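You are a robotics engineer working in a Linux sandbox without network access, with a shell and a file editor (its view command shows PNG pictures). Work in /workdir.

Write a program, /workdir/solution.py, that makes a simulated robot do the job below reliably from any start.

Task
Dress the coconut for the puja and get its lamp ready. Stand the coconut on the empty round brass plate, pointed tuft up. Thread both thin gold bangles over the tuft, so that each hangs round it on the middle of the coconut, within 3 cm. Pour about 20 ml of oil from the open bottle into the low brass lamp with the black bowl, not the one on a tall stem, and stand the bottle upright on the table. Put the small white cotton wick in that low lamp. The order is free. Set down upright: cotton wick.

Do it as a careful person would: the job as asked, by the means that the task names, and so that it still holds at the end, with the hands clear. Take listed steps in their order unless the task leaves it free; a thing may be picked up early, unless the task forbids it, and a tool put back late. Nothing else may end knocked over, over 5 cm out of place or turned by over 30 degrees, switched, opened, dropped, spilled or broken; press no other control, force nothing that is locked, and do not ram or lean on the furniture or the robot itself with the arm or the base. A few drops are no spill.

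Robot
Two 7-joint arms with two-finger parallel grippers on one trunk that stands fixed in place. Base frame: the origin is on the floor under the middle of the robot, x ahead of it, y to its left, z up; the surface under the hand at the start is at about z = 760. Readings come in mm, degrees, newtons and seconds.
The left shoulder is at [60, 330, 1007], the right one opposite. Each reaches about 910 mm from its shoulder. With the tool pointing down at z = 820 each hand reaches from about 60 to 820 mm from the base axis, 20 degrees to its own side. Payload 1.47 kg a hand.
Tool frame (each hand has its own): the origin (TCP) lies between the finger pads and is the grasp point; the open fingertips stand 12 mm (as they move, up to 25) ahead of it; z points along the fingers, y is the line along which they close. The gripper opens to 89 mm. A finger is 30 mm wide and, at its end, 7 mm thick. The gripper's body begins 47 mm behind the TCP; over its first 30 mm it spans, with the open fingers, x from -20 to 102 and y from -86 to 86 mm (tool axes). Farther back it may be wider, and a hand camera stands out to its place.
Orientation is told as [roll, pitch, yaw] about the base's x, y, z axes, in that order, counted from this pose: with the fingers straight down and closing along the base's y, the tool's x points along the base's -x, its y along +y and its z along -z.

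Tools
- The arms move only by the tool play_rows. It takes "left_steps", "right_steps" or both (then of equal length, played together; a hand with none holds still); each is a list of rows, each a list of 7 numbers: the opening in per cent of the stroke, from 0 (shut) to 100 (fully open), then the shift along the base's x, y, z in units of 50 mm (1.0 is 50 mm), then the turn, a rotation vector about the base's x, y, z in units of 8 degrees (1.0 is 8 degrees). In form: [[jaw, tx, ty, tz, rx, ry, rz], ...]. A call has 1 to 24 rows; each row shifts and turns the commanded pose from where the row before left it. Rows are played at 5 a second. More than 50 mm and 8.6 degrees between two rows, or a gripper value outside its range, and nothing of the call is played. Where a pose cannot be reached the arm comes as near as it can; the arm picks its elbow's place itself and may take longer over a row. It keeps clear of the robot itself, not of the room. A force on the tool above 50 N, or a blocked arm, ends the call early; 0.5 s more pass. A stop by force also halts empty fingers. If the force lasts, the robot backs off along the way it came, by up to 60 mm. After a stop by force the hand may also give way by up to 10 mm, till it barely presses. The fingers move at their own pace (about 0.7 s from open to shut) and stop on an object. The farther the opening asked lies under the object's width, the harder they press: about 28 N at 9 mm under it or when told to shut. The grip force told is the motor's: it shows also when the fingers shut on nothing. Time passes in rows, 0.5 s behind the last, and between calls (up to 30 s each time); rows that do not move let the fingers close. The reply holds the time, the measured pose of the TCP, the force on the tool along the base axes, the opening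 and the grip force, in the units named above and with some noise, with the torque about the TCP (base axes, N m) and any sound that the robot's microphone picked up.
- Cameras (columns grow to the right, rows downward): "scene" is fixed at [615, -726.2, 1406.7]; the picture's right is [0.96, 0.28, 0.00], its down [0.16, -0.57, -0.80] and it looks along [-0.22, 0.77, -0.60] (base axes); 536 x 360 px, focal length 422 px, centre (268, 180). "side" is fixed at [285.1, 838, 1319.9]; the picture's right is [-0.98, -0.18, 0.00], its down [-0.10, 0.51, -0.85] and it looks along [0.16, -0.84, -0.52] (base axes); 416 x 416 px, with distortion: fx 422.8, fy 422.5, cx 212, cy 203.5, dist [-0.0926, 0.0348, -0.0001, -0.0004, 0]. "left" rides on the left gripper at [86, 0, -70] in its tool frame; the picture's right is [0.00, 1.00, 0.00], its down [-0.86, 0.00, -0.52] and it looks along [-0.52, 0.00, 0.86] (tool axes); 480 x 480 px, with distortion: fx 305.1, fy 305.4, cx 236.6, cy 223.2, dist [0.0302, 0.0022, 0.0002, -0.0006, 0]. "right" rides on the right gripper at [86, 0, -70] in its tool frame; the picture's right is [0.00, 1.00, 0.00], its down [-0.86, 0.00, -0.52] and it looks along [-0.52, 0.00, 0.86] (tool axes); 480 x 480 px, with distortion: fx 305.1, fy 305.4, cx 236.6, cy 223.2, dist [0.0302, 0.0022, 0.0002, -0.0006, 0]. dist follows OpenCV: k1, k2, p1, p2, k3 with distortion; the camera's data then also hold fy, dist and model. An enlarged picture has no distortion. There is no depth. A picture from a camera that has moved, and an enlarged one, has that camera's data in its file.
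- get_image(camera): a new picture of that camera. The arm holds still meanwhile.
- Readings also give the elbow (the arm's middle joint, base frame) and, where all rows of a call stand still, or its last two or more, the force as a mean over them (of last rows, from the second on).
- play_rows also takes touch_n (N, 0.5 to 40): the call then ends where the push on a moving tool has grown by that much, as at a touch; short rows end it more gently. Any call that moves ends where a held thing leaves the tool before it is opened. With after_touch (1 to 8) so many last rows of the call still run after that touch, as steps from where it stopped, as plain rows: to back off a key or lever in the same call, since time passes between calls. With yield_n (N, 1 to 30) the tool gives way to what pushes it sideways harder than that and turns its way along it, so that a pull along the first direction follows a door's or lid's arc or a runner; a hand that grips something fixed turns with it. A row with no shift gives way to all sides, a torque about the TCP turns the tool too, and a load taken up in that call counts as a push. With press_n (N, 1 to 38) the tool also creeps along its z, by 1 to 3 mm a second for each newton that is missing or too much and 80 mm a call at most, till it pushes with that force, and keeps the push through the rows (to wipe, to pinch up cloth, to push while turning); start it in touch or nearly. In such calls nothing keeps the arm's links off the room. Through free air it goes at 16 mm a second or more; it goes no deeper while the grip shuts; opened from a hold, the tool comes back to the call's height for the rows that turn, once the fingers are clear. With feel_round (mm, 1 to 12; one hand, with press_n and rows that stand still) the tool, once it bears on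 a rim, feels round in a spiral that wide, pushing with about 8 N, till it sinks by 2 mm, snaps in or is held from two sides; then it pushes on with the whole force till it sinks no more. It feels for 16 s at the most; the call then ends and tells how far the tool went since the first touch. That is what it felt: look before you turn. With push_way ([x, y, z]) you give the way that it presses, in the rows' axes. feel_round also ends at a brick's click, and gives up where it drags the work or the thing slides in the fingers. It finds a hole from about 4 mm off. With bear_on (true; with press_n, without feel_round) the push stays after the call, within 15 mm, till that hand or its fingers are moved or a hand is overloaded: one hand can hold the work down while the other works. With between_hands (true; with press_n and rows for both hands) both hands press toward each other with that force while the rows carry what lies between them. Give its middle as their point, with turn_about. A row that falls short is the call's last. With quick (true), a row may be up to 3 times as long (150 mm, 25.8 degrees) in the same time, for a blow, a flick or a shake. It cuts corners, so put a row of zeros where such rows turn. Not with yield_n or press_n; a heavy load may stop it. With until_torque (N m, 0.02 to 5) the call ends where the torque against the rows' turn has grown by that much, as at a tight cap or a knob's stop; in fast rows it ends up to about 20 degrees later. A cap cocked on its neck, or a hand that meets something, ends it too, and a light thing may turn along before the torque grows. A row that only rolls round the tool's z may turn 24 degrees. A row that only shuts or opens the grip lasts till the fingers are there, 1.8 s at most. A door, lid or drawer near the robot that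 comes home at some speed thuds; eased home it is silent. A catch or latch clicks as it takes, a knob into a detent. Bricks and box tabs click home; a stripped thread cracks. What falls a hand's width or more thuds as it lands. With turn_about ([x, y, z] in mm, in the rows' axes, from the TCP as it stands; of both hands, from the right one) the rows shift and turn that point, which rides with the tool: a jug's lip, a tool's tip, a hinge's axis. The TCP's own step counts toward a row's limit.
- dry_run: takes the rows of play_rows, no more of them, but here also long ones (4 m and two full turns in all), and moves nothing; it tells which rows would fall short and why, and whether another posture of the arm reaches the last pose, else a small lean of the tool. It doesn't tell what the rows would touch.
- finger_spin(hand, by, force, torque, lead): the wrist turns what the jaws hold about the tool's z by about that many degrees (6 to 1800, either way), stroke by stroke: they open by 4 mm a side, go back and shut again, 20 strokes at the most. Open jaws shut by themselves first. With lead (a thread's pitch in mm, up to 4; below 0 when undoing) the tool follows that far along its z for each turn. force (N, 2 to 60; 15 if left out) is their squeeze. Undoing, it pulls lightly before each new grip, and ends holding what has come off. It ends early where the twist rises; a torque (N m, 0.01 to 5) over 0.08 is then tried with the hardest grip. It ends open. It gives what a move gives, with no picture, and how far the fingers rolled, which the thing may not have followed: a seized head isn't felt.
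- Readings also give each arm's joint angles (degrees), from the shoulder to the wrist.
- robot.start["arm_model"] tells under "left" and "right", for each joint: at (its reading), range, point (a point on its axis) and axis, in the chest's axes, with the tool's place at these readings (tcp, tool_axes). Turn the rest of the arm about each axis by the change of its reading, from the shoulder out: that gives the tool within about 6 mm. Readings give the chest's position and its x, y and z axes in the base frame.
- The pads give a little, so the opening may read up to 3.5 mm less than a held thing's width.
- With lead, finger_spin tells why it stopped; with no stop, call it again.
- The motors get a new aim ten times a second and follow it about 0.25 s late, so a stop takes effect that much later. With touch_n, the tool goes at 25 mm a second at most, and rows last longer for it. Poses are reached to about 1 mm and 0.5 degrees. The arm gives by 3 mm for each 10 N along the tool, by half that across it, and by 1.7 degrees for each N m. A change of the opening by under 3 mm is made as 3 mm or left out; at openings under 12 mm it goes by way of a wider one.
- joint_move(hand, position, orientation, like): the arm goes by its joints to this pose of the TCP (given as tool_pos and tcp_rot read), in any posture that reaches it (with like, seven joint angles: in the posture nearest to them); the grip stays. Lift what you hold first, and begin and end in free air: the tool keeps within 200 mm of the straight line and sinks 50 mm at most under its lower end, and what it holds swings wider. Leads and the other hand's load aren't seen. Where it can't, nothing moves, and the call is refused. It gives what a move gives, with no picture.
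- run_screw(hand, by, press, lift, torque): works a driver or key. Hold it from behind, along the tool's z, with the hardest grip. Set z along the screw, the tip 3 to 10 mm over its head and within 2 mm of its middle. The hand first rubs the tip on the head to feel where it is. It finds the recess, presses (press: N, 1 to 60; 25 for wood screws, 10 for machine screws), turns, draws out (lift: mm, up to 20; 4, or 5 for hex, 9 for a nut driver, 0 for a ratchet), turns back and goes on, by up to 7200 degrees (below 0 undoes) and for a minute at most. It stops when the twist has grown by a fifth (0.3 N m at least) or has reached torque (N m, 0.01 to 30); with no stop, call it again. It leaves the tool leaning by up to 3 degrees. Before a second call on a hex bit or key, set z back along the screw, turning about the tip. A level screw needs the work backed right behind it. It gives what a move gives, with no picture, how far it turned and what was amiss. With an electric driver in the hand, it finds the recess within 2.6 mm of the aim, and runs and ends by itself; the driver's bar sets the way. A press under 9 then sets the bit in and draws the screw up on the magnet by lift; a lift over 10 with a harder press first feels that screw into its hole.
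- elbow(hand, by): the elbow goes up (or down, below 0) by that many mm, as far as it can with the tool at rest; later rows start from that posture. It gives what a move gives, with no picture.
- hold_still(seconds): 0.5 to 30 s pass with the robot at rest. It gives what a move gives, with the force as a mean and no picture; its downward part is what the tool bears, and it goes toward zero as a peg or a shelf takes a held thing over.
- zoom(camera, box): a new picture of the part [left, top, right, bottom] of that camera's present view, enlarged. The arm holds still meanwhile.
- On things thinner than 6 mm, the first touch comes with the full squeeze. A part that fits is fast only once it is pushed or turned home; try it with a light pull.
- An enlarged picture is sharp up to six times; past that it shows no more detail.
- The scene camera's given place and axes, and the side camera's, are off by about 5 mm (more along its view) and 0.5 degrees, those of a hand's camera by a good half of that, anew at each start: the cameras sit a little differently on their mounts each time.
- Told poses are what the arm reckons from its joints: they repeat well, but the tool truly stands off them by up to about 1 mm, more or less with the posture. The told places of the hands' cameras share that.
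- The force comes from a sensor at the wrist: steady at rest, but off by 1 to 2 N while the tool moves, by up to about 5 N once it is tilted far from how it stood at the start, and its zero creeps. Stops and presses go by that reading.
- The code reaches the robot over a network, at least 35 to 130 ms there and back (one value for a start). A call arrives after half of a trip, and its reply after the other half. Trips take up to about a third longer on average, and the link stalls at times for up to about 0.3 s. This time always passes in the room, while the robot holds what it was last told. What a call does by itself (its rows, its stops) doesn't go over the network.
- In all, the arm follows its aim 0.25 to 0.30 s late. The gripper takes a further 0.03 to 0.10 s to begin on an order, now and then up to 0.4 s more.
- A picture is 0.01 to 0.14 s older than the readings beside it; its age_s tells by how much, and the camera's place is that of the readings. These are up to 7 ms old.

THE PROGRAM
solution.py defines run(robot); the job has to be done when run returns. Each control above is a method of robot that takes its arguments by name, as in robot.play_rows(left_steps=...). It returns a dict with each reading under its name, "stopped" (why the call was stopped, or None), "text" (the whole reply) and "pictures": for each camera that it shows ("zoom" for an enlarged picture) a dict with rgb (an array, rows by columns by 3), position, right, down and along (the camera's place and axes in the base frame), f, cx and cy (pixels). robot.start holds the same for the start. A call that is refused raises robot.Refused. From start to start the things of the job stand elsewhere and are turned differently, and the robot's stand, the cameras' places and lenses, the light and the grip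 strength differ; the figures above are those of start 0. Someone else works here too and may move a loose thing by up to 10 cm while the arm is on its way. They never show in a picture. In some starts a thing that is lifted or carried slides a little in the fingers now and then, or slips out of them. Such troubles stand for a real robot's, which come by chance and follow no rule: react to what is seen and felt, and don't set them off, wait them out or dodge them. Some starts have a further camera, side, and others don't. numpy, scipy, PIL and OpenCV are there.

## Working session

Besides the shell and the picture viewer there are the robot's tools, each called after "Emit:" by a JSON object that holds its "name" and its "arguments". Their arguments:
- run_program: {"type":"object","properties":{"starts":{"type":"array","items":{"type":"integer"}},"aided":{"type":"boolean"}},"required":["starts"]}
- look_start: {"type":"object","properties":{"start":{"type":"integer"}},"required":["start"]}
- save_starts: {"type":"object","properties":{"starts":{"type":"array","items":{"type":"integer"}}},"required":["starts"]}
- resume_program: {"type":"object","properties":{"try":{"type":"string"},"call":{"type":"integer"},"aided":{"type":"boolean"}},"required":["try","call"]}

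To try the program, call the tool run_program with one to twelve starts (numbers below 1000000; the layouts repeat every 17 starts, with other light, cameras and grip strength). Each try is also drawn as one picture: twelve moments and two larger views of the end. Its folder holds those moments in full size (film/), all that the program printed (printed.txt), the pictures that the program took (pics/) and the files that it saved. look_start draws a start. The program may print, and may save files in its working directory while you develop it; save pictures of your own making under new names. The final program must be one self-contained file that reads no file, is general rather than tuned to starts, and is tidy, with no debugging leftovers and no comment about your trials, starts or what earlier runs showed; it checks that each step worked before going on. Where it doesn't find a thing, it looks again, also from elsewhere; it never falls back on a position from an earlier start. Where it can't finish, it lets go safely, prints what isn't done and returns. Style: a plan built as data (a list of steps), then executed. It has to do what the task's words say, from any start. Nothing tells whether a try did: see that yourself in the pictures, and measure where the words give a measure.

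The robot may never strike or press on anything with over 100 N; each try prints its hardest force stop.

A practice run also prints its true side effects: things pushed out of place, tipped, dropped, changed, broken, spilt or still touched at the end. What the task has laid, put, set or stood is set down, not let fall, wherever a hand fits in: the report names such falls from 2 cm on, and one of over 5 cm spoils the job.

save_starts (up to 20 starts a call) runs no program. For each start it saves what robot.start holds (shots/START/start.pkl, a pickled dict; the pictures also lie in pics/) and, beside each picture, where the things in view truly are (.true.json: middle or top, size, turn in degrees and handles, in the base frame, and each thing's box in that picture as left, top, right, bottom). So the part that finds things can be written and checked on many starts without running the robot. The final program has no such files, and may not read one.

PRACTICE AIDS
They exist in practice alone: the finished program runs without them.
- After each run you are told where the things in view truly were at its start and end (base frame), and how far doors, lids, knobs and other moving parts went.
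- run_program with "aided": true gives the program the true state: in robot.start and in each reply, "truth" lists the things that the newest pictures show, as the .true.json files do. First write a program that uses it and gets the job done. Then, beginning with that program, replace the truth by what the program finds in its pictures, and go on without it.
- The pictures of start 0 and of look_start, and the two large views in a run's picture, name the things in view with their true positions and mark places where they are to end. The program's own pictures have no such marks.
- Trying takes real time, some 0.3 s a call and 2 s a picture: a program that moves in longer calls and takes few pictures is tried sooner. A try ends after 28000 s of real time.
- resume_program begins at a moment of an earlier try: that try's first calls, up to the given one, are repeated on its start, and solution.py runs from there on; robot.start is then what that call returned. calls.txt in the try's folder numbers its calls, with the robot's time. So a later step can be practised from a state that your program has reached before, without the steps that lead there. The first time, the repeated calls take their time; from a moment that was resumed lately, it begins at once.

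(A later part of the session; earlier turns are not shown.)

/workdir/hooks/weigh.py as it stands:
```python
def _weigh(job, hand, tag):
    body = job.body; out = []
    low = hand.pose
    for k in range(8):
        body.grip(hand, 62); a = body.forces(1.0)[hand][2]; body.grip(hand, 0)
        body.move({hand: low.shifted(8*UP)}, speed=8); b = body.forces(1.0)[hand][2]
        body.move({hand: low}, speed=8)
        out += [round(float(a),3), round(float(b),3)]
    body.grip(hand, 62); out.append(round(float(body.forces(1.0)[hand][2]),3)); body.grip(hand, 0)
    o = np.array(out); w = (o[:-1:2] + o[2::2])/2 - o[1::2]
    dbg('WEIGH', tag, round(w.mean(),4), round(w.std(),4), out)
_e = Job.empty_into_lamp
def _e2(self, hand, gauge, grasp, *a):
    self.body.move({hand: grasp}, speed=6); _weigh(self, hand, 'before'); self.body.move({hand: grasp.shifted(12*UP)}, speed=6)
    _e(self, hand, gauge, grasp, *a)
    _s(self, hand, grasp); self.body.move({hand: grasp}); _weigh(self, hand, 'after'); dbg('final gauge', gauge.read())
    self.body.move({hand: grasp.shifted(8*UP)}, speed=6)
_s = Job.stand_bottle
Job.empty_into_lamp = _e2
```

Emit:
{"name": "run_program", "arguments": {"starts": [17,18,19,20,21,22,23,24,25,26,27,28]}}

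```text
start 17: the program ran to its end; ended at 564 s after 401 calls; force stops 0; side effects: none; picture: runs/013_start17/film.png
truly, at the start (base frame, mm): coconut middle [473.0, 178.0, 838.0], turned 100.0 degrees; brass flower plate middle [545.0, -20.0, 769.0], turned -90.0 degrees; gold bangle middle [525.0, 370.0, 762.0], turned 53.0 degrees; gold bangle middle [485.0, -191.0, 762.0], turned 9.0 degrees; lamp oil bottle middle [647.0, -316.0, 834.0], turned -137.0 degrees; low brass lamp middle [584.0, -200.0, 781.0], turned -90.0 degrees; puja table top [770.0, 0.0, 760.0], turned -90.0 degrees; cotton wick middle [547.0, 286.0, 774.0], turned 120.0 degrees; kubera lamp top [590.0, -200.0, 782.0], turned -90.0 degrees; rose petal middle [727.0, 310.0, 766.0], turned 96.0 degrees; rose petal middle [699.0, 347.0, 766.0], turned 66.0 degrees; rubber key tag middle [761.0, -3.0, 783.0], turned to -0.0 degrees (shut 0.0, open 100.0); oil bottle cap middle [650.0, -420.0, 767.0], turned -90.0 degrees; rose petal middle [723.0, 335.0, 766.0], turned -100.0 degrees
truly, at the end (base frame, mm): coconut middle [550.0, -20.0, 842.0], turned 99.0 degrees; brass flower plate middle [545.0, -20.0, 769.0], turned -90.0 degrees; gold bangle middle [552.0, -18.0, 874.0], turned 11.0 degrees; gold bangle middle [550.0, -23.0, 878.0], turned 21.0 degrees; lamp oil bottle middle [650.0, -314.0, 834.0], turned -134.0 degrees; low brass lamp middle [584.0, -200.0, 781.0], turned -90.0 degrees; puja table top [770.0, 0.0, 760.0], turned -90.0 degrees; cotton wick middle [592.0, -200.0, 796.0], turned 64.0 degrees; kubera lamp top [590.0, -200.0, 782.0], turned -90.0 degrees
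truly, parts that move: rubber key tag turns from 0 (shut) to 100 (open) degrees: -0 at the start, -0 to -0 on the way, -0 at the end; large split ring turns from 0 (shut) to 110 (open) degrees: -0 at the start, -0 to -0 on the way, -0 at the end; medallion turns from 0 (shut) to 100 (open) degrees: 0 at the start, 0 to 0 on the way, 0 at the end; locker door turns from 0 (shut) to 120 (open) degrees: 0 at the start, 0 to 0 on the way, 0 at the end; cash box lock turns from 0 (shut) to 90 (open) degrees: 0 at the start, 0 to 0 on the way, 0 at the end; cash box lid turns from 0 (shut) to 105 (open) degrees: -0 at the start, -0 to -0 on the way, -0 at the end
stand the wick in the lamp: the wick is not where it was
stand the wick in the lamp: the wick does not stand in the lamp
stand the wick in the lamp: could not find the wick
stand the wick in the lamp: could not find the wick
stand the wick in the lamp: could not find the wick
Not done: stand the wick in the lamp

start 18: the program ran to its end; ended at 588 s after 435 calls; force stops 0; side effects: none; picture: runs/013_start18/film.png
truly, at the start (base frame, mm): coconut middle [580.0, 383.0, 838.0], turned 89.0 degrees; brass flower plate middle [545.0, 30.0, 769.0], turned -90.0 degrees; gold bangle middle [473.0, 240.0, 762.0], turned -89.0 degrees; gold bangle middle [487.0, -137.0, 762.0], turned 12.0 degrees; lamp oil bottle middle [481.0, -489.0, 834.0], turned 22.0 degrees; low brass lamp middle [647.0, -263.0, 781.0], turned 90.0 degrees; puja table top [770.0, 50.0, 760.0], turned -90.0 degrees; cotton wick middle [569.0, 515.0, 774.0], turned -169.0 degrees; kubera lamp top [641.0, -263.0, 782.0], turned 90.0 degrees
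truly, at the end (base frame, mm): coconut middle [544.0, 31.0, 842.0], turned 90.0 degrees; brass flower plate middle [545.0, 30.0, 769.0], turned -90.0 degrees; gold bangle middle [548.0, 34.0, 878.0], turned -107.0 degrees; gold bangle middle [543.0, 33.0, 874.0], turned 22.0 degrees; lamp oil bottle middle [484.0, -489.0, 834.0], turned 23.0 degrees; low brass lamp middle [647.0, -263.0, 781.0], turned 90.0 degrees; puja table top [770.0, 50.0, 760.0], turned -90.0 degrees; cotton wick middle [644.0, -266.0, 796.0], turned 113.0 degrees; kubera lamp top [641.0, -263.0, 782.0], turned 90.0 degrees
truly, parts that move: locker door turns from 0 (shut) to 120 (open) degrees: 0 at the start, 0 to 0 on the way, 0 at the end; rubber key tag turns from 0 (shut) to 100 (open) degrees: -0 at the start, -0 to -0 on the way, -0 at the end; large split ring turns from 0 (shut) to 110 (open) degrees: -0 at the start, -0 to -0 on the way, -0 at the end; medallion turns from 0 (shut) to 100 (open) degrees: 0 at the start, 0 to 0 on the way, 0 at the end; cash box lock turns from 0 (shut) to 90 (open) degrees: 0 at the start, 0 to 0 on the way, 0 at the end; cash box lid turns from 0 (shut) to 105 (open) degrees: -0 at the start, -0 to -0 on the way, -0 at the end
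stand the coconut on the plate: stopped in row 18 (left hand): the force on the tool changed by as much as was asked; the commanded pose now lies on the row's line, as far along as the tool got
stand the wick in the lamp: the wick is not where it was
stand the wick in the lamp: the wick does not stand in the lamp
stand the wick in the lamp: could not find the wick
stand the wick in the lamp: could not find the wick
stand the wick in the lamp: could not find the wick
Not done: stand the wick in the lamp

start 19: the program ran to its end; ended at 479 s after 362 calls; force stops 0; side effects: none; picture: runs/013_start19/film.png
truly, at the start (base frame, mm): coconut middle [580.0, 200.0, 838.0], turned -90.0 degrees; brass flower plate middle [545.0, 30.0, 769.0], turned -90.0 degrees; gold bangle middle [512.0, 398.0, 762.0], turned 98.0 degrees; gold bangle middle [433.0, -141.0, 762.0], turned -35.0 degrees; lamp oil bottle middle [569.0, -323.0, 834.0], turned -61.0 degrees; low brass lamp middle [421.0, -304.0, 781.0], turned 2.0 degrees; puja table top [770.0, 50.0, 760.0], turned -90.0 degrees; cotton wick middle [397.0, 415.0, 774.0], turned -178.0 degrees; kubera lamp top [421.0, -298.0, 782.0], turned 2.0 degrees; cash box lock middle [702.0, 605.0, 826.0], turned to 0.0 degrees (shut 0.0, open 90.0); cash box lid middle [746.0, 605.0, 840.0], turned to -0.0 degrees (shut 0.0, open 105.0); cash box middle [745.0, 605.0, 790.0], turned -90.0 degrees
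truly, at the end (base frame, mm): coconut middle [545.0, 8.0, 842.0], turned -87.0 degrees; brass flower plate middle [545.0, 30.0, 769.0], turned -90.0 degrees; gold bangle middle [546.0, 7.0, 874.0], turned 56.0 degrees; gold bangle middle [543.0, 5.0, 878.0], turned -27.0 degrees; lamp oil bottle middle [570.0, -321.0, 834.0], turned -64.0 degrees; low brass lamp middle [421.0, -304.0, 781.0], turned 2.0 degrees; puja table top [770.0, 50.0, 760.0], turned -90.0 degrees; cotton wick middle [424.0, -297.0, 796.0], turned 64.0 degrees; kubera lamp top [421.0, -298.0, 782.0], turned 2.0 degrees
truly, parts that move: cash box lock turns from 0 (shut) to 90 (open) degrees: 0 at the start, 0 to 0 on the way, 0 at the end; cash box lid turns from 0 (shut) to 105 (open) degrees: -0 at the start, -0 to -0 on the way, -0 at the end; rubber key tag turns from 0 (shut) to 100 (open) degrees: -0 at the start, -0 to -0 on the way, -0 at the end; large split ring turns from 0 (shut) to 110 (open) degrees: -0 at the start, -0 to -0 on the way, -0 at the end; locker door turns from 0 (shut) to 120 (open) degrees: 0 at the start, 0 to 0 on the way, 0 at the end; medallion turns from 0 (shut) to 100 (open) degrees: 0 at the start, 0 to 0 on the way, 0 at the end
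stand the wick in the lamp: stopped in row 16 (right hand): the held thing left the tool; the commanded pose is now the measured one
All steps are done.

start 20: the program ran to its end; ended at 648 s after 474 calls; force stops 0; side effects: none; picture: runs/013_start20/film.png
truly, at the start (base frame, mm): coconut middle [560.0, 274.0, 838.0], turned -3.0 degrees; brass flower plate middle [485.0, 7.0, 769.0], turned 33.0 degrees; gold bangle middle [433.0, 361.0, 762.0], turned 129.0 degrees; gold bangle middle [408.0, -211.0, 762.0], turned 149.0 degrees; lamp oil bottle middle [470.0, -475.0, 834.0], turned 141.0 degrees; low brass lamp middle [445.0, -353.0, 781.0], turned -7.0 degrees; puja table top [770.0, 50.0, 760.0], turned -90.0 degrees; cotton wick middle [545.0, 381.0, 774.0], turned 141.0 degrees; kubera lamp top [446.0, -347.0, 782.0], turned -7.0 degrees; rubber key tag middle [761.0, 47.0, 783.0], turned to -0.0 degrees (shut 0.0, open 100.0)
truly, at the end (base frame, mm): coconut middle [485.0, 7.0, 842.0], turned -4.0 degrees; brass flower plate middle [485.0, 7.0, 769.0], turned 33.0 degrees; gold bangle middle [485.0, 7.0, 873.0], turned 88.0 degrees; gold bangle middle [481.0, 6.0, 877.0], turned 170.0 degrees; lamp oil bottle middle [474.0, -473.0, 834.0], turned 146.0 degrees; low brass lamp middle [445.0, -353.0, 781.0], turned -7.0 degrees; puja table top [770.0, 50.0, 760.0], turned -90.0 degrees; cotton wick middle [449.0, -344.0, 796.0], turned 55.0 degrees; kubera lamp top [446.0, -347.0, 782.0], turned -7.0 degrees
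truly, parts that move: rubber key tag turns from 0 (shut) to 100 (open) degrees: -0 at the start, -0 to -0 on the way, -0 at the end; large split ring turns from 0 (shut) to 110 (open) degrees: -0 at the start, -0 to -0 on the way, -0 at the end; medallion turns from 0 (shut) to 100 (open) degrees: 0 at the start, 0 to 0 on the way, 0 at the end; cash box lock turns from 0 (shut) to 90 (open) degrees: 0 at the start, 0 to 0 on the way, 0 at the end; cash box lid turns from 0 (shut) to 105 (open) degrees: -0 at the start, -0 to -0 on the way, -0 at the end
thread the first bangle: the bangle is not round the tuft
thread the second bangle: could not find the bangle
thread the second bangle: could not find the bangle
thread the second bangle: could not find the bangle
thread the second bangle: could not find the bangle
thread the second bangle: could not find the bangle
stand the wick in the lamp: the wick is not where it was
stand the wick in the lamp: stopped in row 3 (left hand): the held thing left the tool; the commanded pose is now the measured one
stand the wick in the lamp: stopped in row 8 (right hand): the held thing left the tool; the commanded pose is now the measured one
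stand the wick in the lamp: the wick does not stand in the lamp
stand the wick in the lamp: could not find the wick
Not done: thread the second bangle; stand the wick in the lamp

start 21: the program ran to its end; ended at 551 s after 404 calls; force stops 0; side effects: none; picture: runs/013_start21/film.png
truly, at the start (base frame, mm): coconut middle [529.0, 201.0, 838.0], turned -107.0 degrees; brass flower plate middle [545.0, 30.0, 769.0], turned -90.0 degrees; gold bangle middle [475.0, 333.0, 762.0], turned 0.0 degrees; gold bangle middle [418.0, -161.0, 762.0], turned -65.0 degrees; lamp oil bottle middle [426.0, -397.0, 834.0], turned -117.0 degrees; low brass lamp middle [550.0, -290.0, 781.0], turned -137.0 degrees; puja table top [770.0, 50.0, 760.0], turned -90.0 degrees; cotton wick middle [630.0, 363.0, 774.0], turned -159.0 degrees; kubera lamp top [554.0, -294.0, 782.0], turned -137.0 degrees
truly, at the end (base frame, mm): coconut middle [543.0, 31.0, 842.0], turned -106.0 degrees; brass flower plate middle [545.0, 30.0, 769.0], turned -90.0 degrees; gold bangle middle [543.0, 31.0, 874.0], turned -32.0 degrees; gold bangle middle [544.0, 31.0, 878.0], turned 97.0 degrees; lamp oil bottle middle [426.0, -393.0, 834.0], turned -117.0 degrees; low brass lamp middle [550.0, -290.0, 781.0], turned -137.0 degrees; puja table top [770.0, 50.0, 760.0], turned -90.0 degrees; cotton wick middle [555.0, -295.0, 796.0], turned 142.0 degrees; kubera lamp top [554.0, -294.0, 782.0], turned -137.0 degrees
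truly, parts that move: locker door turns from 0 (shut) to 120 (open) degrees: 0 at the start, 0 to 0 on the way, 0 at the end; rubber key tag turns from 0 (shut) to 100 (open) degrees: -0 at the start, -0 to -0 on the way, -0 at the end; large split ring turns from 0 (shut) to 110 (open) degrees: -0 at the start, -0 to -0 on the way, -0 at the end; medallion turns from 0 (shut) to 100 (open) degrees: 0 at the start, 0 to 0 on the way, 0 at the end; cash box lock turns from 0 (shut) to 90 (open) degrees: 0 at the start, 0 to 0 on the way, 0 at the end; cash box lid turns from 0 (shut) to 105 (open) degrees: -0 at the start, -0 to -0 on the way, -0 at the end
thread the second bangle: stopped in row 5 (right hand): the held thing left the tool; the commanded pose is now the measured one
stand the wick in the lamp: the wick is not where it was
stand the wick in the lamp: the wick does not stand in the lamp
stand the wick in the lamp: could not find the wick
stand the wick in the lamp: could not find the wick
stand the wick in the lamp: could not find the wick
Not done: stand the wick in the lamp

start 22: the program ran to its end; ended at 493 s after 380 calls; force stops 0; side effects: none; picture: runs/013_start22/film.png
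truly, at the start (base frame, mm): coconut middle [530.0, 150.0, 838.0], turned -90.0 degrees; brass flower plate middle [495.0, -20.0, 769.0], turned -90.0 degrees; gold bangle middle [385.0, 322.0, 762.0], turned -148.0 degrees; gold bangle middle [393.0, -233.0, 762.0], turned -64.0 degrees; lamp oil bottle middle [409.0, -338.0, 834.0], turned 100.0 degrees; low brass lamp middle [534.0, -200.0, 781.0], turned -90.0 degrees; puja table top [720.0, 0.0, 760.0], turned -90.0 degrees; cotton wick middle [463.0, 230.0, 774.0], turned -6.0 degrees; kubera lamp top [540.0, -200.0, 782.0], turned -90.0 degrees; cash box lock middle [652.0, 555.0, 826.0], turned to 0.0 degrees (shut 0.0, open 90.0); cash box lid middle [696.0, 555.0, 840.0], turned to -0.0 degrees (shut 0.0, open 105.0); cash box middle [695.0, 555.0, 790.0], turned -90.0 degrees
truly, at the end (base frame, mm): coconut middle [492.0, -19.0, 842.0], turned -89.0 degrees; brass flower plate middle [495.0, -20.0, 769.0], turned -90.0 degrees; gold bangle middle [494.0, -20.0, 874.0], turned 174.0 degrees; gold bangle middle [393.0, -233.0, 762.0], turned -64.0 degrees; lamp oil bottle middle [411.0, -338.0, 834.0], turned 98.0 degrees; low brass lamp middle [534.0, -200.0, 781.0], turned -90.0 degrees; puja table top [720.0, 0.0, 760.0], turned -90.0 degrees; cotton wick middle [537.0, -195.0, 796.0], turned -52.0 degrees; kubera lamp top [540.0, -200.0, 782.0], turned -90.0 degrees
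truly, parts that move: cash box lock turns from 0 (shut) to 90 (open) degrees: 0 at the start, 0 to 0 on the way, 0 at the end; cash box lid turns from 0 (shut) to 105 (open) degrees: -0 at the start, -0 to -0 on the way, -0 at the end; rubber key tag turns from 0 (shut) to 100 (open) degrees: -0 at the start, -0 to -0 on the way, -0 at the end; large split ring turns from 0 (shut) to 110 (open) degrees: -0 at the start, -0 to -0 on the way, -0 at the end; medallion turns from 0 (shut) to 100 (open) degrees: 0 at the start, 0 to 0 on the way, 0 at the end
thread the second bangle: the bangle is not where it was
thread the second bangle: the bangle is not where it was
thread the second bangle: the bangle is not where it was
thread the second bangle: the bangle is not where it was
thread the second bangle: the bangle is not where it was
stand the wick in the lamp: the wick is not where it was
Not done: thread the second bangle

start 23: the program ran to its end; ended at 649 s after 453 calls; force stops 0; side effects: none; picture: runs/013_start23/film.png
truly, at the start (base frame, mm): coconut middle [580.0, 200.0, 838.0], turned -90.0 degrees; brass flower plate middle [545.0, 30.0, 769.0], turned -90.0 degrees; gold bangle middle [440.0, 211.0, 762.0], turned -8.0 degrees; gold bangle middle [421.0, -221.0, 762.0], turned -96.0 degrees; lamp oil bottle middle [431.0, -437.0, 834.0], turned 156.0 degrees; low brass lamp middle [534.0, -166.0, 781.0], turned -167.0 degrees; puja table top [770.0, 50.0, 760.0], turned -90.0 degrees; cotton wick middle [538.0, 370.0, 774.0], turned -144.0 degrees; kubera lamp top [535.0, -171.0, 782.0], turned -167.0 degrees; cash box lock middle [702.0, 605.0, 826.0], turned to 0.0 degrees (shut 0.0, open 90.0); cash box lid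 middle [746.0, 605.0, 840.0], turned to -0.0 degrees (shut 0.0, open 105.0); cash box middle [745.0, 605.0, 790.0], turned -90.0 degrees
truly, at the end (base frame, mm): coconut middle [547.0, 29.0, 842.0], turned -89.0 degrees; brass flower plate middle [545.0, 30.0, 769.0], turned -90.0 degrees; gold bangle middle [547.0, 30.0, 874.0], turned -21.0 degrees; gold bangle middle [546.0, 27.0, 878.0], turned -76.0 degrees; lamp oil bottle middle [429.0, -434.0, 834.0], turned 161.0 degrees; low brass lamp middle [534.0, -166.0, 781.0], turned -167.0 degrees; puja table top [770.0, 50.0, 760.0], turned -90.0 degrees; cotton wick middle [536.0, -169.0, 796.0], turned 159.0 degrees; kubera lamp top [535.0, -171.0, 782.0], turned -167.0 degrees
truly, parts that move: cash box lock turns from 0 (shut) to 90 (open) degrees: 0 at the start, 0 to 0 on the way, 0 at the end; cash box lid turns from 0 (shut) to 105 (open) degrees: -0 at the start, -0 to -0 on the way, -0 at the end; right table drawer slides from 0 (shut) to 260 (open) mm: 0 at the start, 0 to 0 on the way, 0 at the end; rubber key tag turns from 0 (shut) to 100 (open) degrees: -0 at the start, -0 to -0 on the way, -0 at the end; large split ring turns from 0 (shut) to 110 (open) degrees: -0 at the start, -0 to -0 on the way, -0 at the end; left table drawer slides from 0 (shut) to 260 (open) mm: 0 at the start, 0 to 0 on the way, 0 at the end; medallion turns from 0 (shut) to 100 (open) degrees: 0 at the start, 0 to 0 on the way, 0 at the end
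thread the second bangle: the fingers did not reach the table
thread the second bangle: the bangle is not round the tuft
thread the second bangle: could not find the bangle
thread the second bangle: could not find the bangle
thread the second bangle: could not find the bangle
stand the wick in the lamp: the wick does not stand in the lamp
stand the wick in the lamp: could not find the wick
stand the wick in the lamp: could not find the wick
stand the wick in the lamp: could not find the wick
stand the wick in the lamp: could not find the wick
Not done: thread the second bangle; stand the wick in the lamp

start 24: the program ran to its end; ended at 538 s after 413 calls; force stops 0; side effects: none; picture: runs/013_start24/film.png
truly, at the start (base frame, mm): coconut middle [578.0, 129.0, 838.0], turned 84.0 degrees; brass flower plate middle [545.0, -70.0, 769.0], turned -90.0 degrees; gold bangle middle [428.0, 198.0, 762.0], turned 52.0 degrees; gold bangle middle [559.0, -330.0, 762.0], turned 108.0 degrees; lamp oil bottle middle [441.0, -512.0, 834.0], turned 55.0 degrees; low brass lamp middle [425.0, -350.0, 781.0], turned -39.0 degrees; puja table top [770.0, -50.0, 760.0], turned -90.0 degrees; cotton wick middle [499.0, 258.0, 774.0], turned -173.0 degrees; kubera lamp top [429.0, -345.0, 782.0], turned -39.0 degrees
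truly, at the end (base frame, mm): coconut middle [544.0, -74.0, 842.0], turned 86.0 degrees; brass flower plate middle [545.0, -70.0, 769.0], turned -90.0 degrees; gold bangle middle [542.0, -75.0, 874.0], turned 34.0 degrees; gold bangle middle [545.0, -74.0, 878.0], turned 132.0 degrees; lamp oil bottle middle [443.0, -510.0, 834.0], turned 52.0 degrees; low brass lamp middle [425.0, -350.0, 781.0], turned -39.0 degrees; puja table top [770.0, -50.0, 760.0], turned -90.0 degrees; cotton wick middle [432.0, -345.0, 796.0], turned 116.0 degrees; kubera lamp top [429.0, -345.0, 782.0], turned -39.0 degrees
truly, parts that move: rubber key tag turns from 0 (shut) to 100 (open) degrees: -0 at the start, -0 to -0 on the way, -0 at the end; large split ring turns from 0 (shut) to 110 (open) degrees: -0 at the start, -0 to -0 on the way, -0 at the end; medallion turns from 0 (shut) to 100 (open) degrees: 0 at the start, 0 to 0 on the way, 0 at the end; locker door turns from 0 (shut) to 120 (open) degrees: 0 at the start, 0 to 0 on the way, 0 at the end; cash box lock turns from 0 (shut) to 90 (open) degrees: 0 at the start, 0 to 0 on the way, 0 at the end; cash box lid turns from 0 (shut) to 105 (open) degrees: -0 at the start, -0 to -0 on the way, -0 at the end
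stand the wick in the lamp: stopped in row 8 (right hand): the held thing left the tool; the commanded pose is now the measured one
stand the wick in the lamp: the wick does not stand in the lamp
stand the wick in the lamp: could not find the wick
stand the wick in the lamp: could not find the wick
stand the wick in the lamp: could not find the wick
Not done: stand the wick in the lamp

start 25: the program ran to its end; ended at 535 s after 427 calls; force stops 0; side effects: none; picture: runs/013_start25/film.png
truly, at the start (base frame, mm): coconut middle [530.0, 200.0, 838.0], turned -90.0 degrees; brass flower plate middle [495.0, 30.0, 769.0], turned -90.0 degrees; gold bangle middle [375.0, 254.0, 762.0], turned 126.0 degrees; gold bangle middle [382.0, -275.0, 762.0], turned -59.0 degrees; lamp oil bottle middle [576.0, -306.0, 834.0], turned -74.0 degrees; low brass lamp middle [389.0, -161.0, 781.0], turned 7.0 degrees; puja table top [720.0, 50.0, 760.0], turned -90.0 degrees; cotton wick middle [520.0, 377.0, 774.0], turned 144.0 degrees; kubera lamp top [388.0, -155.0, 782.0], turned 7.0 degrees; rubber key tag middle [711.0, 47.0, 783.0], turned to -0.0 degrees (shut 0.0, open 100.0); rose petal middle [677.0, 360.0, 766.0], turned 96.0 degrees; rose petal middle [649.0, 397.0, 766.0], turned 66.0 degrees; rose petal middle [673.0, 385.0, 766.0], turned -100.0 degrees; dimple key middle [733.0, 68.0, 768.0], turned -5.0 degrees; rose petal middle [704.0, 351.0, 766.0], turned -33.0 degrees; large split ring middle [726.0, 32.0, 769.0], turned to -0.0 degrees (shut 0.0, open 110.0)
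truly, at the end (base frame, mm): coconut middle [493.0, 31.0, 842.0], turned -93.0 degrees; brass flower plate middle [495.0, 30.0, 769.0], turned -90.0 degrees; gold bangle middle [492.0, 31.0, 874.0], turned 100.0 degrees; gold bangle middle [488.0, 31.0, 878.0], turned -49.0 degrees; lamp oil bottle middle [576.0, -302.0, 834.0], turned -72.0 degrees; low brass lamp middle [389.0, -161.0, 781.0], turned 7.0 degrees; puja table top [720.0, 50.0, 760.0], turned -90.0 degrees; cotton wick middle [387.0, -151.0, 796.0], turned 78.0 degrees; kubera lamp top [388.0, -155.0, 782.0], turned 7.0 degrees; oil bottle cap middle [600.0, -370.0, 767.0], turned -90.0 degrees
truly, parts that move: rubber key tag turns from 0 (shut) to 100 (open) degrees: -0 at the start, -0 to -0 on the way, -0 at the end; large split ring turns from 0 (shut) to 110 (open) degrees: -0 at the start, -0 to -0 on the way, -0 at the end; locker door turns from 0 (shut) to 120 (open) degrees: 0 at the start, 0 to 0 on the way, 0 at the end; medallion turns from 0 (shut) to 100 (open) degrees: 0 at the start, 0 to 0 on the way, 0 at the end; cash box lock turns from 0 (shut) to 90 (open) degrees: 0 at the start, 0 to 0 on the way, 0 at the end; cash box lid turns from 0 (shut) to 105 (open) degrees: -0 at the start, -0 to -0 on the way, -0 at the end
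stand the coconut on the plate: the coconut is not on the middle of the plate
stand the wick in the lamp: stopped in row 9 (left hand): the held thing left the tool; the commanded pose is now the measured one
All steps are done.

start 26: the program ran to its end; ended at 559 s after 400 calls; force stops 0; side effects: none; picture: runs/013_start26/film.png
truly, at the start (base frame, mm): coconut middle [512.0, 159.0, 838.0], turned -61.0 degrees; brass flower plate middle [595.0, -20.0, 769.0], turned -90.0 degrees; gold bangle middle [466.0, 330.0, 762.0], turned 35.0 degrees; gold bangle middle [438.0, -100.0, 762.0], turned 92.0 degrees; lamp oil bottle middle [469.0, -322.0, 834.0], turned 138.0 degrees; low brass lamp middle [592.0, -409.0, 781.0], turned -39.0 degrees; puja table top [820.0, 0.0, 760.0], turned -90.0 degrees; cotton wick middle [653.0, 458.0, 774.0], turned -17.0 degrees; kubera lamp top [596.0, -405.0, 782.0], turned -39.0 degrees
truly, at the end (base frame, mm): coconut middle [595.0, -19.0, 842.0], turned -61.0 degrees; brass flower plate middle [595.0, -20.0, 769.0], turned -90.0 degrees; gold bangle middle [595.0, -20.0, 878.0], turned 4.0 degrees; gold bangle middle [592.0, -18.0, 874.0], turned 79.0 degrees; lamp oil bottle middle [471.0, -318.0, 834.0], turned 136.0 degrees; low brass lamp middle [592.0, -409.0, 781.0], turned -39.0 degrees; puja table top [820.0, 0.0, 760.0], turned -90.0 degrees; cotton wick middle [600.0, -401.0, 796.0], turned -102.0 degrees; kubera lamp top [596.0, -405.0, 782.0], turned -39.0 degrees
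truly, parts that move: locker door turns from 0 (shut) to 120 (open) degrees: 0 at the start, 0 to 0 on the way, 0 at the end; rubber key tag turns from 0 (shut) to 100 (open) degrees: -0 at the start, -0 to -0 on the way, -0 at the end; large split ring turns from 0 (shut) to 110 (open) degrees: -0 at the start, -0 to -0 on the way, -0 at the end; medallion turns from 0 (shut) to 100 (open) degrees: 0 at the start, 0 to 0 on the way, 0 at the end; cash box lock turns from 0 (shut) to 90 (open) degrees: 0 at the start, 0 to 0 on the way, 0 at the end; cash box lid turns from 0 (shut) to 105 (open) degrees: -0 at the start, -0 to -0 on the way, -0 at the end
stand the wick in the lamp: the wick does not stand in the lamp
stand the wick in the lamp: could not find the wick
stand the wick in the lamp: could not find the wick
stand the wick in the lamp: could not find the wick
stand the wick in the lamp: could not find the wick
Not done: stand the wick in the lamp

start 27: the program ran to its end; ended at 722 s after 502 calls; force stops 0; side effects: none; picture: runs/013_start27/film.png
truly, at the start (base frame, mm): coconut middle [571.0, 185.0, 838.0], turned 4.0 degrees; brass flower plate middle [545.0, -20.0, 769.0], turned -90.0 degrees; gold bangle middle [435.0, 140.0, 762.0], turned 30.0 degrees; gold bangle middle [473.0, -179.0, 762.0], turned 19.0 degrees; lamp oil bottle middle [541.0, -448.0, 834.0], turned -106.0 degrees; low brass lamp middle [561.0, -342.0, 781.0], turned 151.0 degrees; puja table top [770.0, 0.0, 760.0], turned -90.0 degrees; cotton wick middle [499.0, 328.0, 774.0], turned 13.0 degrees; kubera lamp top [558.0, -347.0, 782.0], turned 151.0 degrees
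truly, at the end (base frame, mm): coconut middle [542.0, -18.0, 842.0], turned 6.0 degrees; brass flower plate middle [545.0, -20.0, 769.0], turned -90.0 degrees; gold bangle middle [539.0, -17.0, 878.0], turned 22.0 degrees; gold bangle middle [542.0, -17.0, 874.0], turned 35.0 degrees; lamp oil bottle middle [543.0, -446.0, 834.0], turned -106.0 degrees; low brass lamp middle [561.0, -342.0, 781.0], turned 151.0 degrees; puja table top [770.0, 0.0, 760.0], turned -90.0 degrees; cotton wick middle [557.0, -341.0, 796.0], turned -49.0 degrees; kubera lamp top [558.0, -347.0, 782.0], turned 151.0 degrees
truly, parts that move: locker door turns from 0 (shut) to 120 (open) degrees: 0 at the start, 0 to 0 on the way, 0 at the end; rubber key tag turns from 0 (shut) to 100 (open) degrees: -0 at the start, -0 to -0 on the way, -0 at the end; large split ring turns from 0 (shut) to 110 (open) degrees: -0 at the start, -0 to -0 on the way, -0 at the end; medallion turns from 0 (shut) to 100 (open) degrees: 0 at the start, 0 to 0 on the way, 0 at the end; cash box lock turns from 0 (shut) to 90 (open) degrees: 0 at the start, 0 to 0 on the way, 0 at the end; cash box lid turns from 0 (shut) to 105 (open) degrees: -0 at the start, -0 to -0 on the way, -0 at the end
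thread the first bangle: the bangle is not round the tuft
thread the first bangle: the bangle is not round the tuft
thread the first bangle: could not find the bangle
thread the first bangle: could not find the bangle
thread the first bangle: could not find the bangle
thread the second bangle: could not find the bangle
thread the second bangle: could not find the bangle
thread the second bangle: could not find the bangle
thread the second bangle: could not find the bangle
thread the second bangle: could not find the bangle
stand the wick in the lamp: the wick does not stand in the lamp
stand the wick in the lamp: could not find the wick
stand the wick in the lamp: could not find the wick
stand the wick in the lamp: could not find the wick
stand the wick in the lamp: could not find the wick
Not done: thread the first bangle; thread the second bangle; stand the wick in the lamp

start 28: the program ran to its end; ended at 618 s after 450 calls; force stops 0; side effects: none; picture: runs/013_start28/film.png
truly, at the start (base frame, mm): coconut middle [581.0, 327.0, 838.0], turned 166.0 degrees; brass flower plate middle [595.0, 30.0, 769.0], turned -90.0 degrees; gold bangle middle [447.0, 241.0, 762.0], turned 25.0 degrees; gold bangle middle [456.0, -187.0, 762.0], turned -52.0 degrees; lamp oil bottle middle [622.0, -279.0, 834.0], turned 44.0 degrees; low brass lamp middle [562.0, -141.0, 781.0], turned -173.0 degrees; puja table top [820.0, 50.0, 760.0], turned -90.0 degrees; cotton wick middle [646.0, 421.0, 774.0], turned -119.0 degrees; kubera lamp top [563.0, -147.0, 782.0], turned -173.0 degrees
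truly, at the end (base frame, mm): coconut middle [594.0, 26.0, 842.0], turned 172.0 degrees; brass flower plate middle [595.0, 30.0, 769.0], turned -90.0 degrees; gold bangle middle [595.0, 29.0, 874.0], turned 8.0 degrees; gold bangle middle [595.0, 23.0, 878.0], turned -41.0 degrees; lamp oil bottle middle [622.0, -278.0, 834.0], turned 44.0 degrees; low brass lamp middle [562.0, -141.0, 781.0], turned -173.0 degrees; puja table top [820.0, 50.0, 760.0], turned -90.0 degrees; cotton wick middle [565.0, -149.0, 796.0], turned 145.0 degrees; kubera lamp top [563.0, -147.0, 782.0], turned -173.0 degrees
truly, parts that move: right table drawer slides from 0 (shut) to 260 (open) mm: 0 at the start, 0 to 0 on the way, 0 at the end; rubber key tag turns from 0 (shut) to 100 (open) degrees: -0 at the start, -0 to -0 on the way, -0 at the end; large split ring turns from 0 (shut) to 110 (open) degrees: -0 at the start, -0 to -0 on the way, -0 at the end; locker door turns from 0 (shut) to 120 (open) degrees: 0 at the start, 0 to 0 on the way, 0 at the end; left table drawer slides from 0 (shut) to 260 (open) mm: 0 at the start, 0 to 0 on the way, 0 at the end; medallion turns from 0 (shut) to 100 (open) degrees: 0 at the start, 0 to 0 on the way, 0 at the end; cash box lock turns from 0 (shut) to 90 (open) degrees: 0 at the start, 0 to 0 on the way, 0 at the end; cash box lid turns from 0 (shut) to 105 (open) degrees: -0 at the start, -0 to -0 on the way, -0 at the end
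stand the coconut on the plate: a pose is out of reach
stand the coconut on the plate: a pose is out of reach
stand the coconut on the plate: a pose is out of reach
stand the wick in the lamp: the wick does not stand in the lamp
stand the wick in the lamp: could not find the wick
stand the wick in the lamp: could not find the wick
stand the wick in the lamp: could not find the wick
stand the wick in the lamp: could not find the wick
Not done: stand the wick in the lamp
```

```bash
cd /workdir; for s in 17 18 19 20 21 22 23 24 25 26 27 28; do echo "== $s"; grep -E "^(WEIGH|weight|final gauge|poured|in hand)" runs/013_start$s/log.txt | cut -c1-48 | tr '\n' '|'; echo; grep "^pour [0-9]" runs/013_start$s/log.txt | awk '$4>0{printf "%s:%s ", $3,$4}'; echo; done
```

```text
== 17
in hand 0.9 [2.5 1.5 0. ]|weight 1.03|WEIGH before 0.9606 0.0924 [-0.24, -1.21, -0.36,|in hand 0.91 [ 2.  2. -4.]|in hand 0.88 [ 2.5  2.5 -6. ]|poured 0.0 81.46|poured 25.377777444861263 88.189682153947|WEIGH after 0.8138 0.1351 [-0.18, -1.15, -0.14, |final gauge 25.377777444861263|
88.96:2.4 88.93:7.2 88.63:8.1 88.55:8.1 88.71:9.0 88.84:9.0 89.07:10.9 89.09:11.9 89.16:12.4 89.3:13.4 89.4:16.0 89.28:16.0 89.42:16.0 89.66:16.0 89.91:17.5 89.98:17.5 90.19:19.5 
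== 18
in hand 0.91 [ 2.5 -1.5  2. ]|weight 1.1099999999999999|WEIGH before 1.1862 0.1539 [-0.39, -1.62, -0.8, |in hand 0.92 [ 2.5 -1.5  2. ]|in hand 0.9 [ 2.5 -1.5  2. ]|poured 0.0 80.02|poured 24.826578547257956 88.62256544573265|WEIGH after 0.95 0.1003 [-0.45, -1.39, -0.48, -1|final gauge 24.826578547257956|
89.52:2.8 89.46:2.8 89.63:10.4 89.33:11.4 89.05:12.4 88.98:12.4 89.14:12.9 89.31:13.4 89.46:13.4 89.7:13.9 89.88:16.0 89.84:16.0 90.0:16.0 90.24:17.0 90.36:17.0 90.58:18.5 90.62:20.0 
== 19
in hand 0.94 [-0.5  0.   0. ]|weight 0.93|WEIGH before 0.9588 0.09 [0.35, -0.69, 0.22, -0.|in hand 0.92 [0.  1.5 0. ]|in hand 0.88 [0. 1. 0.]|poured 0.0 83.26|poured 23.17298185444803 87.76040783163354|WEIGH after 0.9194 0.4588 [0.13, -0.84, 0.24, -0|final gauge 23.724180752051335|
88.26:1.9 88.29:2.3 88.43:3.3 88.52:6.8 88.22:8.1 88.11:8.6 88.2:10.9 88.07:10.9 88.21:11.4 88.37:11.4 88.61:11.9 88.8:11.9 89.05:12.4 89.25:14.9 89.13:15.5 89.2:15.5 89.41:16.0 89.59:16.5 89.76:19.0 
== 20
in hand 0.92 [-6.  -1.5  4. ]|weight 0.8199999999999998|WEIGH before 0.9606 0.217 [-3.64, -4.34, -3.23, |in hand 0.94 [-5.5 -1.   4. ]|in hand 0.91 [-5.5 -1.   4. ]|poured 0.0 84.0|poured 25.377777444861263 89.39369947743278|WEIGH after 0.6562 0.565 [-3.4, -4.22, -3.14, -4|final gauge 25.377777444861263|
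89.0:0.4 89.22:1.1 89.39:1.7 89.54:1.7 89.77:3.1 89.85:3.1 90.07:7.7 89.77:9.4 89.58:11.9 89.34:11.9 89.44:11.9 89.65:11.9 89.9:12.4 90.11:12.9 90.29:13.4 90.47:13.4 90.71:15.5 90.72:15.5 90.9:16.0 91.07:18.0 91.05:18.0 91.22:18.5 91.39:19.5 
== 21
in hand 0.93 [ 1.5  0.  -2. ]|weight 0.9700000000000001|WEIGH before 1.16 0.1879 [-0.25, -1.32, -0.04, -|in hand 0.91 [ 3.  2. -2.]|in hand 0.88 [ 3.  2. -2.]|poured 0.0 82.53999999999999|poured 23.724180752051335 86.22825764598872|WEIGH after 0.9119 0.1344 [0.01, -0.89, 0.19, -0|final gauge 23.724180752051335|
87.54:2.5 87.46:3.8 87.44:8.1 87.14:9.9 86.91:9.9 87.01:10.4 87.16:11.4 87.25:12.4 87.31:12.4 87.52:13.4 87.64:13.4 87.86:15.5 87.83:16.0 87.93:16.5 88.07:17.0 88.23:19.0 
== 22
in hand 0.94 [ 2.  6. -6.]|weight 1.02|WEIGH before 1.1612 0.0844 [0.8, -0.46, 0.57, -0|in hand 0.94 [ 2.   6.5 -6. ]|in hand 0.84 [ 2.   6.5 -6. ]|poured 0.0 81.64|poured 23.724180752051335 86.7006387867206|WEIGH after 1.0925 0.0986 [0.78, -0.39, 0.82, -0|final gauge 24.275379649654653|
87.64:2.4 87.57:2.4 87.72:8.6 87.42:8.6 87.38:10.9 87.17:11.9 87.13:11.9 87.3:12.4 87.46:12.9 87.62:13.9 87.71:14.9 87.76:16.0 87.81:16.0 88.01:16.0 88.26:16.5 88.45:18.0 88.5:18.0 88.7:19.5 
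== 23
in hand 0.93 [ 1.5  4.5 -8. ]|weight 0.93|WEIGH before 1.0594 0.2003 [0.36, -1.1, 0.1, -0.|in hand 0.95 [ 1.5  5.5 -8. ]|in hand 0.86 [ 1.5  5.  -8. ]|poured 0.0 83.26|poured 24.275379649654653 90.02962157528982|WEIGH after 0.8744 0.1766 [0.42, -0.29, 0.21, -0|final gauge 24.826578547257956|
90.26:2.1 90.29:2.4 90.44:2.8 90.63:2.8 90.87:7.7 90.57:11.9 90.27:11.9 90.29:11.9 90.48:11.9 90.73:11.9 90.98:13.4 91.07:13.4 91.29:14.4 91.42:15.5 91.52:16.0 91.68:16.5 91.85:17.0 92.03:19.5 
== 24
in hand 0.89 [-0.5  1.   0. ]|weight 1.05|WEIGH before 0.9969 0.0764 [-0.18, -1.37, -0.31,|in hand 0.9 [0.  1.5 0. ]|in hand 0.87 [0.  1.5 0. ]|poured 0.0 81.1|poured 24.826578547257956 88.58166288226018|WEIGH after 0.8269 0.0774 [-0.18, -1.11, -0.31, |final gauge 24.826578547257956|
89.1:2.0 89.08:2.8 89.15:2.8 89.36:7.7 89.06:7.7 89.08:9.0 89.06:9.4 89.17:10.4 89.25:11.9 89.25:12.4 89.35:12.4 89.57:12.4 89.82:13.4 89.93:14.9 89.93:16.0 89.96:16.0 90.16:16.0 90.41:17.0 90.51:18.0 90.58:20.0 
== 25
in hand 0.94 [-4.  -0.5  0. ]|weight 1.23|WEIGH before 0.9538 0.0755 [-0.48, -1.55, -0.56,|in hand 0.93 [-4.  0.  0.]|in hand 0.89 [-3.5  1.  -2. ]|poured 0.0 77.86|poured 23.724180752051335 89.49580056049173|WEIGH after 0.735 0.1655 [-0.63, -1.65, -0.79, -|final gauge 23.724180752051335|
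89.86:1.1 89.99:1.4 90.15:2.1 90.3:2.7 90.45:3.7 90.55:8.6 90.25:11.4 89.95:11.4 89.98:11.9 90.1:11.9 90.32:11.9 90.57:12.4 90.76:12.4 91.01:14.4 90.95:14.9 91.04:14.9 91.25:16.0 91.36:16.5 91.5:19.0 
== 26
in hand 0.93 [-3. -2.  4.]|weight 0.9099999999999999|WEIGH before 0.195 0.6906 [0.16, -0.92, 0.1, -0.|in hand 0.93 [ 0.   3.5 -4. ]|in hand 0.95 [-1.5  1.  -6. ]|poured 0.0 83.62|poured 23.724180752051335 89.2630393071951|WEIGH after -3.4425 0.8181 [0.28, 5.06, 0.19, 5.|final gauge 24.275379649654653|
90.12:2.2 90.08:2.2 90.24:7.7 89.94:8.6 89.83:10.9 89.67:10.9 89.8:10.9 90.02:11.4 90.21:11.9 90.39:11.9 90.63:12.9 90.75:14.9 90.68:15.5 90.77:16.0 90.91:17.0 91.01:17.0 91.23:18.5 91.26:19.5 
== 27
in hand 0.79 [-2.   3.5 -2. ]|weight 0.8300000000000001|WEIGH before 0.9362 0.0887 [0.41, -0.69, 0.16, -|in hand 0.79 [ 0.  5. -2.]|in hand 0.89 [ 0.   4.5 -2. ]|poured 0.0 84.0|poured 24.275379649654653 89.70916305514993|WEIGH after 0.8656 0.1353 [-0.11, -0.67, 0.16, -|final gauge 24.275379649654653|
90.5:2.4 90.5:2.4 90.68:9.0 90.38:10.4 90.18:12.4 90.03:12.4 90.16:13.4 90.26:13.4 90.47:13.9 90.67:14.4 90.85:14.9 91.04:16.0 91.16:16.5 91.32:16.5 91.56:18.0 91.62:19.0 91.71:20.0 
== 28
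in hand 0.89 [ 4.  3. -2.]|weight 1.19|WEIGH before 0.8681 0.2627 [0.61, -0.18, 0.24, -|in hand 0.9 [ 4.5  3.5 -2. ]|in hand 0.79 [ 5.  4. -4.]|poured 0.0 78.58|poured 24.275379649654653 89.88758323230462|WEIGH after 0.6919 0.2602 [0.48, -0.74, 0.31, -0|final gauge 24.275379649654653|
90.58:2.1 90.56:2.6 90.66:3.6 90.76:7.7 90.46:7.7 90.51:8.6 90.59:9.9 90.62:10.4 90.74:11.4 90.83:11.9 90.98:11.9 91.21:12.9 91.34:13.9 91.43:16.0 91.38:16.0 91.55:16.5 91.72:18.0 91.76:18.5 91.89:20.0 
```

```bash
cd /workdir && cat > /tmp/w.py <<'E'
import re,numpy as np,glob,sys
D=[]
for f in sorted(glob.glob(f'runs/{sys.argv[1]}_*/log.txt')):
    W=[]
    for l in open(f):
        if l.startswith('WEIGH'):
            o=np.array(eval(l[l.index('['):])); w=(o[:-1:2]+o[2::2])/2-o[1::2]
            W.append(w); print(f[5:16],l.split()[1][:3],w.round(2), 'tare diffs',np.diff(o[::2]).std().round(2))
    def m(w):
        k=np.abs(w-np.median(w))<0.3; return w[k].mean() if k.any() else np.nan
    D.append(m(W[0])-m(W[1]))
D=np.array(D); print(D.round(3)); k=np.abs(D-np.nanmedian(D))<0.25; print(D[k].mean(),D[k].std()/np.sqrt(k.sum()), D[k].mean()/9.81/0.92*1000)
E
python3 /tmp/w.py 013
```

```text
013_start17 bef [0.91 0.9  0.86 0.96 0.91 1.16 1.04 0.94] tare diffs 0.13
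013_start17 aft [0.99 0.72 0.7  0.94 0.7  0.64 0.83 0.99] tare diffs 0.09
013_start18 bef [1.03 1.1  1.1  1.22 1.48 1.39 1.08 1.1 ] tare diffs 0.19
013_start18 aft [0.92 1.   0.82 1.02 1.12 0.9  1.   0.8 ] tare diffs 0.18
013_start19 bef [0.97 1.03 1.04 0.92 0.98 0.74 0.97 1.02] tare diffs 0.14
013_start19 aft [ 1.02  1.04  0.96  1.14  1.25  1.14  1.08 -0.28] tare diffs 0.21
013_start20 bef [0.9  1.3  1.14 1.04 0.74 0.9  1.09 0.57] tare diffs 0.23
013_start20 aft [ 0.95  0.96  1.13  0.85  0.6   0.94  0.58 -0.76] tare diffs 0.24
013_start21 bef [1.18 0.89 1.06 1.26 1.32 0.87 1.33 1.38] tare diffs 0.2
013_start21 aft [0.99 0.86 0.66 1.08 1.05 0.94 0.76 0.94] tare diffs 0.19
013_start22 bef [1.14 1.1  1.14 1.04 1.25 1.31 1.1  1.2 ] tare diffs 0.12
013_start22 aft [1.19 1.15 1.06 0.98 1.18 1.22 0.98 0.98] tare diffs 0.12
013_start23 bef [1.33 0.98 1.17 1.32 0.81 0.88 1.16 0.82] tare diffs 0.22
013_start23 aft [0.6  0.9  0.66 0.94 0.74 0.95 1.15 1.04] tare diffs 0.23
013_start24 bef [1.12 0.86 1.   0.9  1.04 1.02 1.   1.03] tare diffs 0.09
013_start24 aft [0.87 0.86 0.98 0.82 0.76 0.75 0.74 0.84] tare diffs 0.09
013_start25 bef [1.03 0.96 1.04 0.92 1.01 0.84 0.84 1.  ] tare diffs 0.15
013_start25 aft [0.94 0.55 0.83 0.92 0.79 0.77 0.43 0.65] tare diffs 0.17
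013_start26 bef [ 1.05  1.06  1.1  -0.39 -0.5  -0.09 -0.51 -0.16] tare diffs 0.08
013_start26 aft [-4.82 -4.86 -2.78 -2.91 -3.02 -3.26 -2.96 -2.93] tare diffs 0.05
013_start27 bef [0.97 0.77 0.94 0.95 1.06 0.97 0.82 1.01] tare diffs 0.15
013_start27 aft [0.7  0.81 0.74 0.82 0.78 0.94 1.06 1.08] tare diffs 0.22
013_start28 bef [0.6  0.52 0.78 0.8  1.43 0.98 1.01 0.8 ] tare diffs 0.24
013_start28 aft [1.14 0.56 0.51 0.55 1.11 0.4  0.57 0.7 ] tare diffs 0.15
[ 0.147  0.194 -0.131  0.063  0.341  0.069  0.147  0.17   0.176  2.764
  0.071  0.24 ]
0.1617261904761905 0.0258384191010981 17.919402392876666
```

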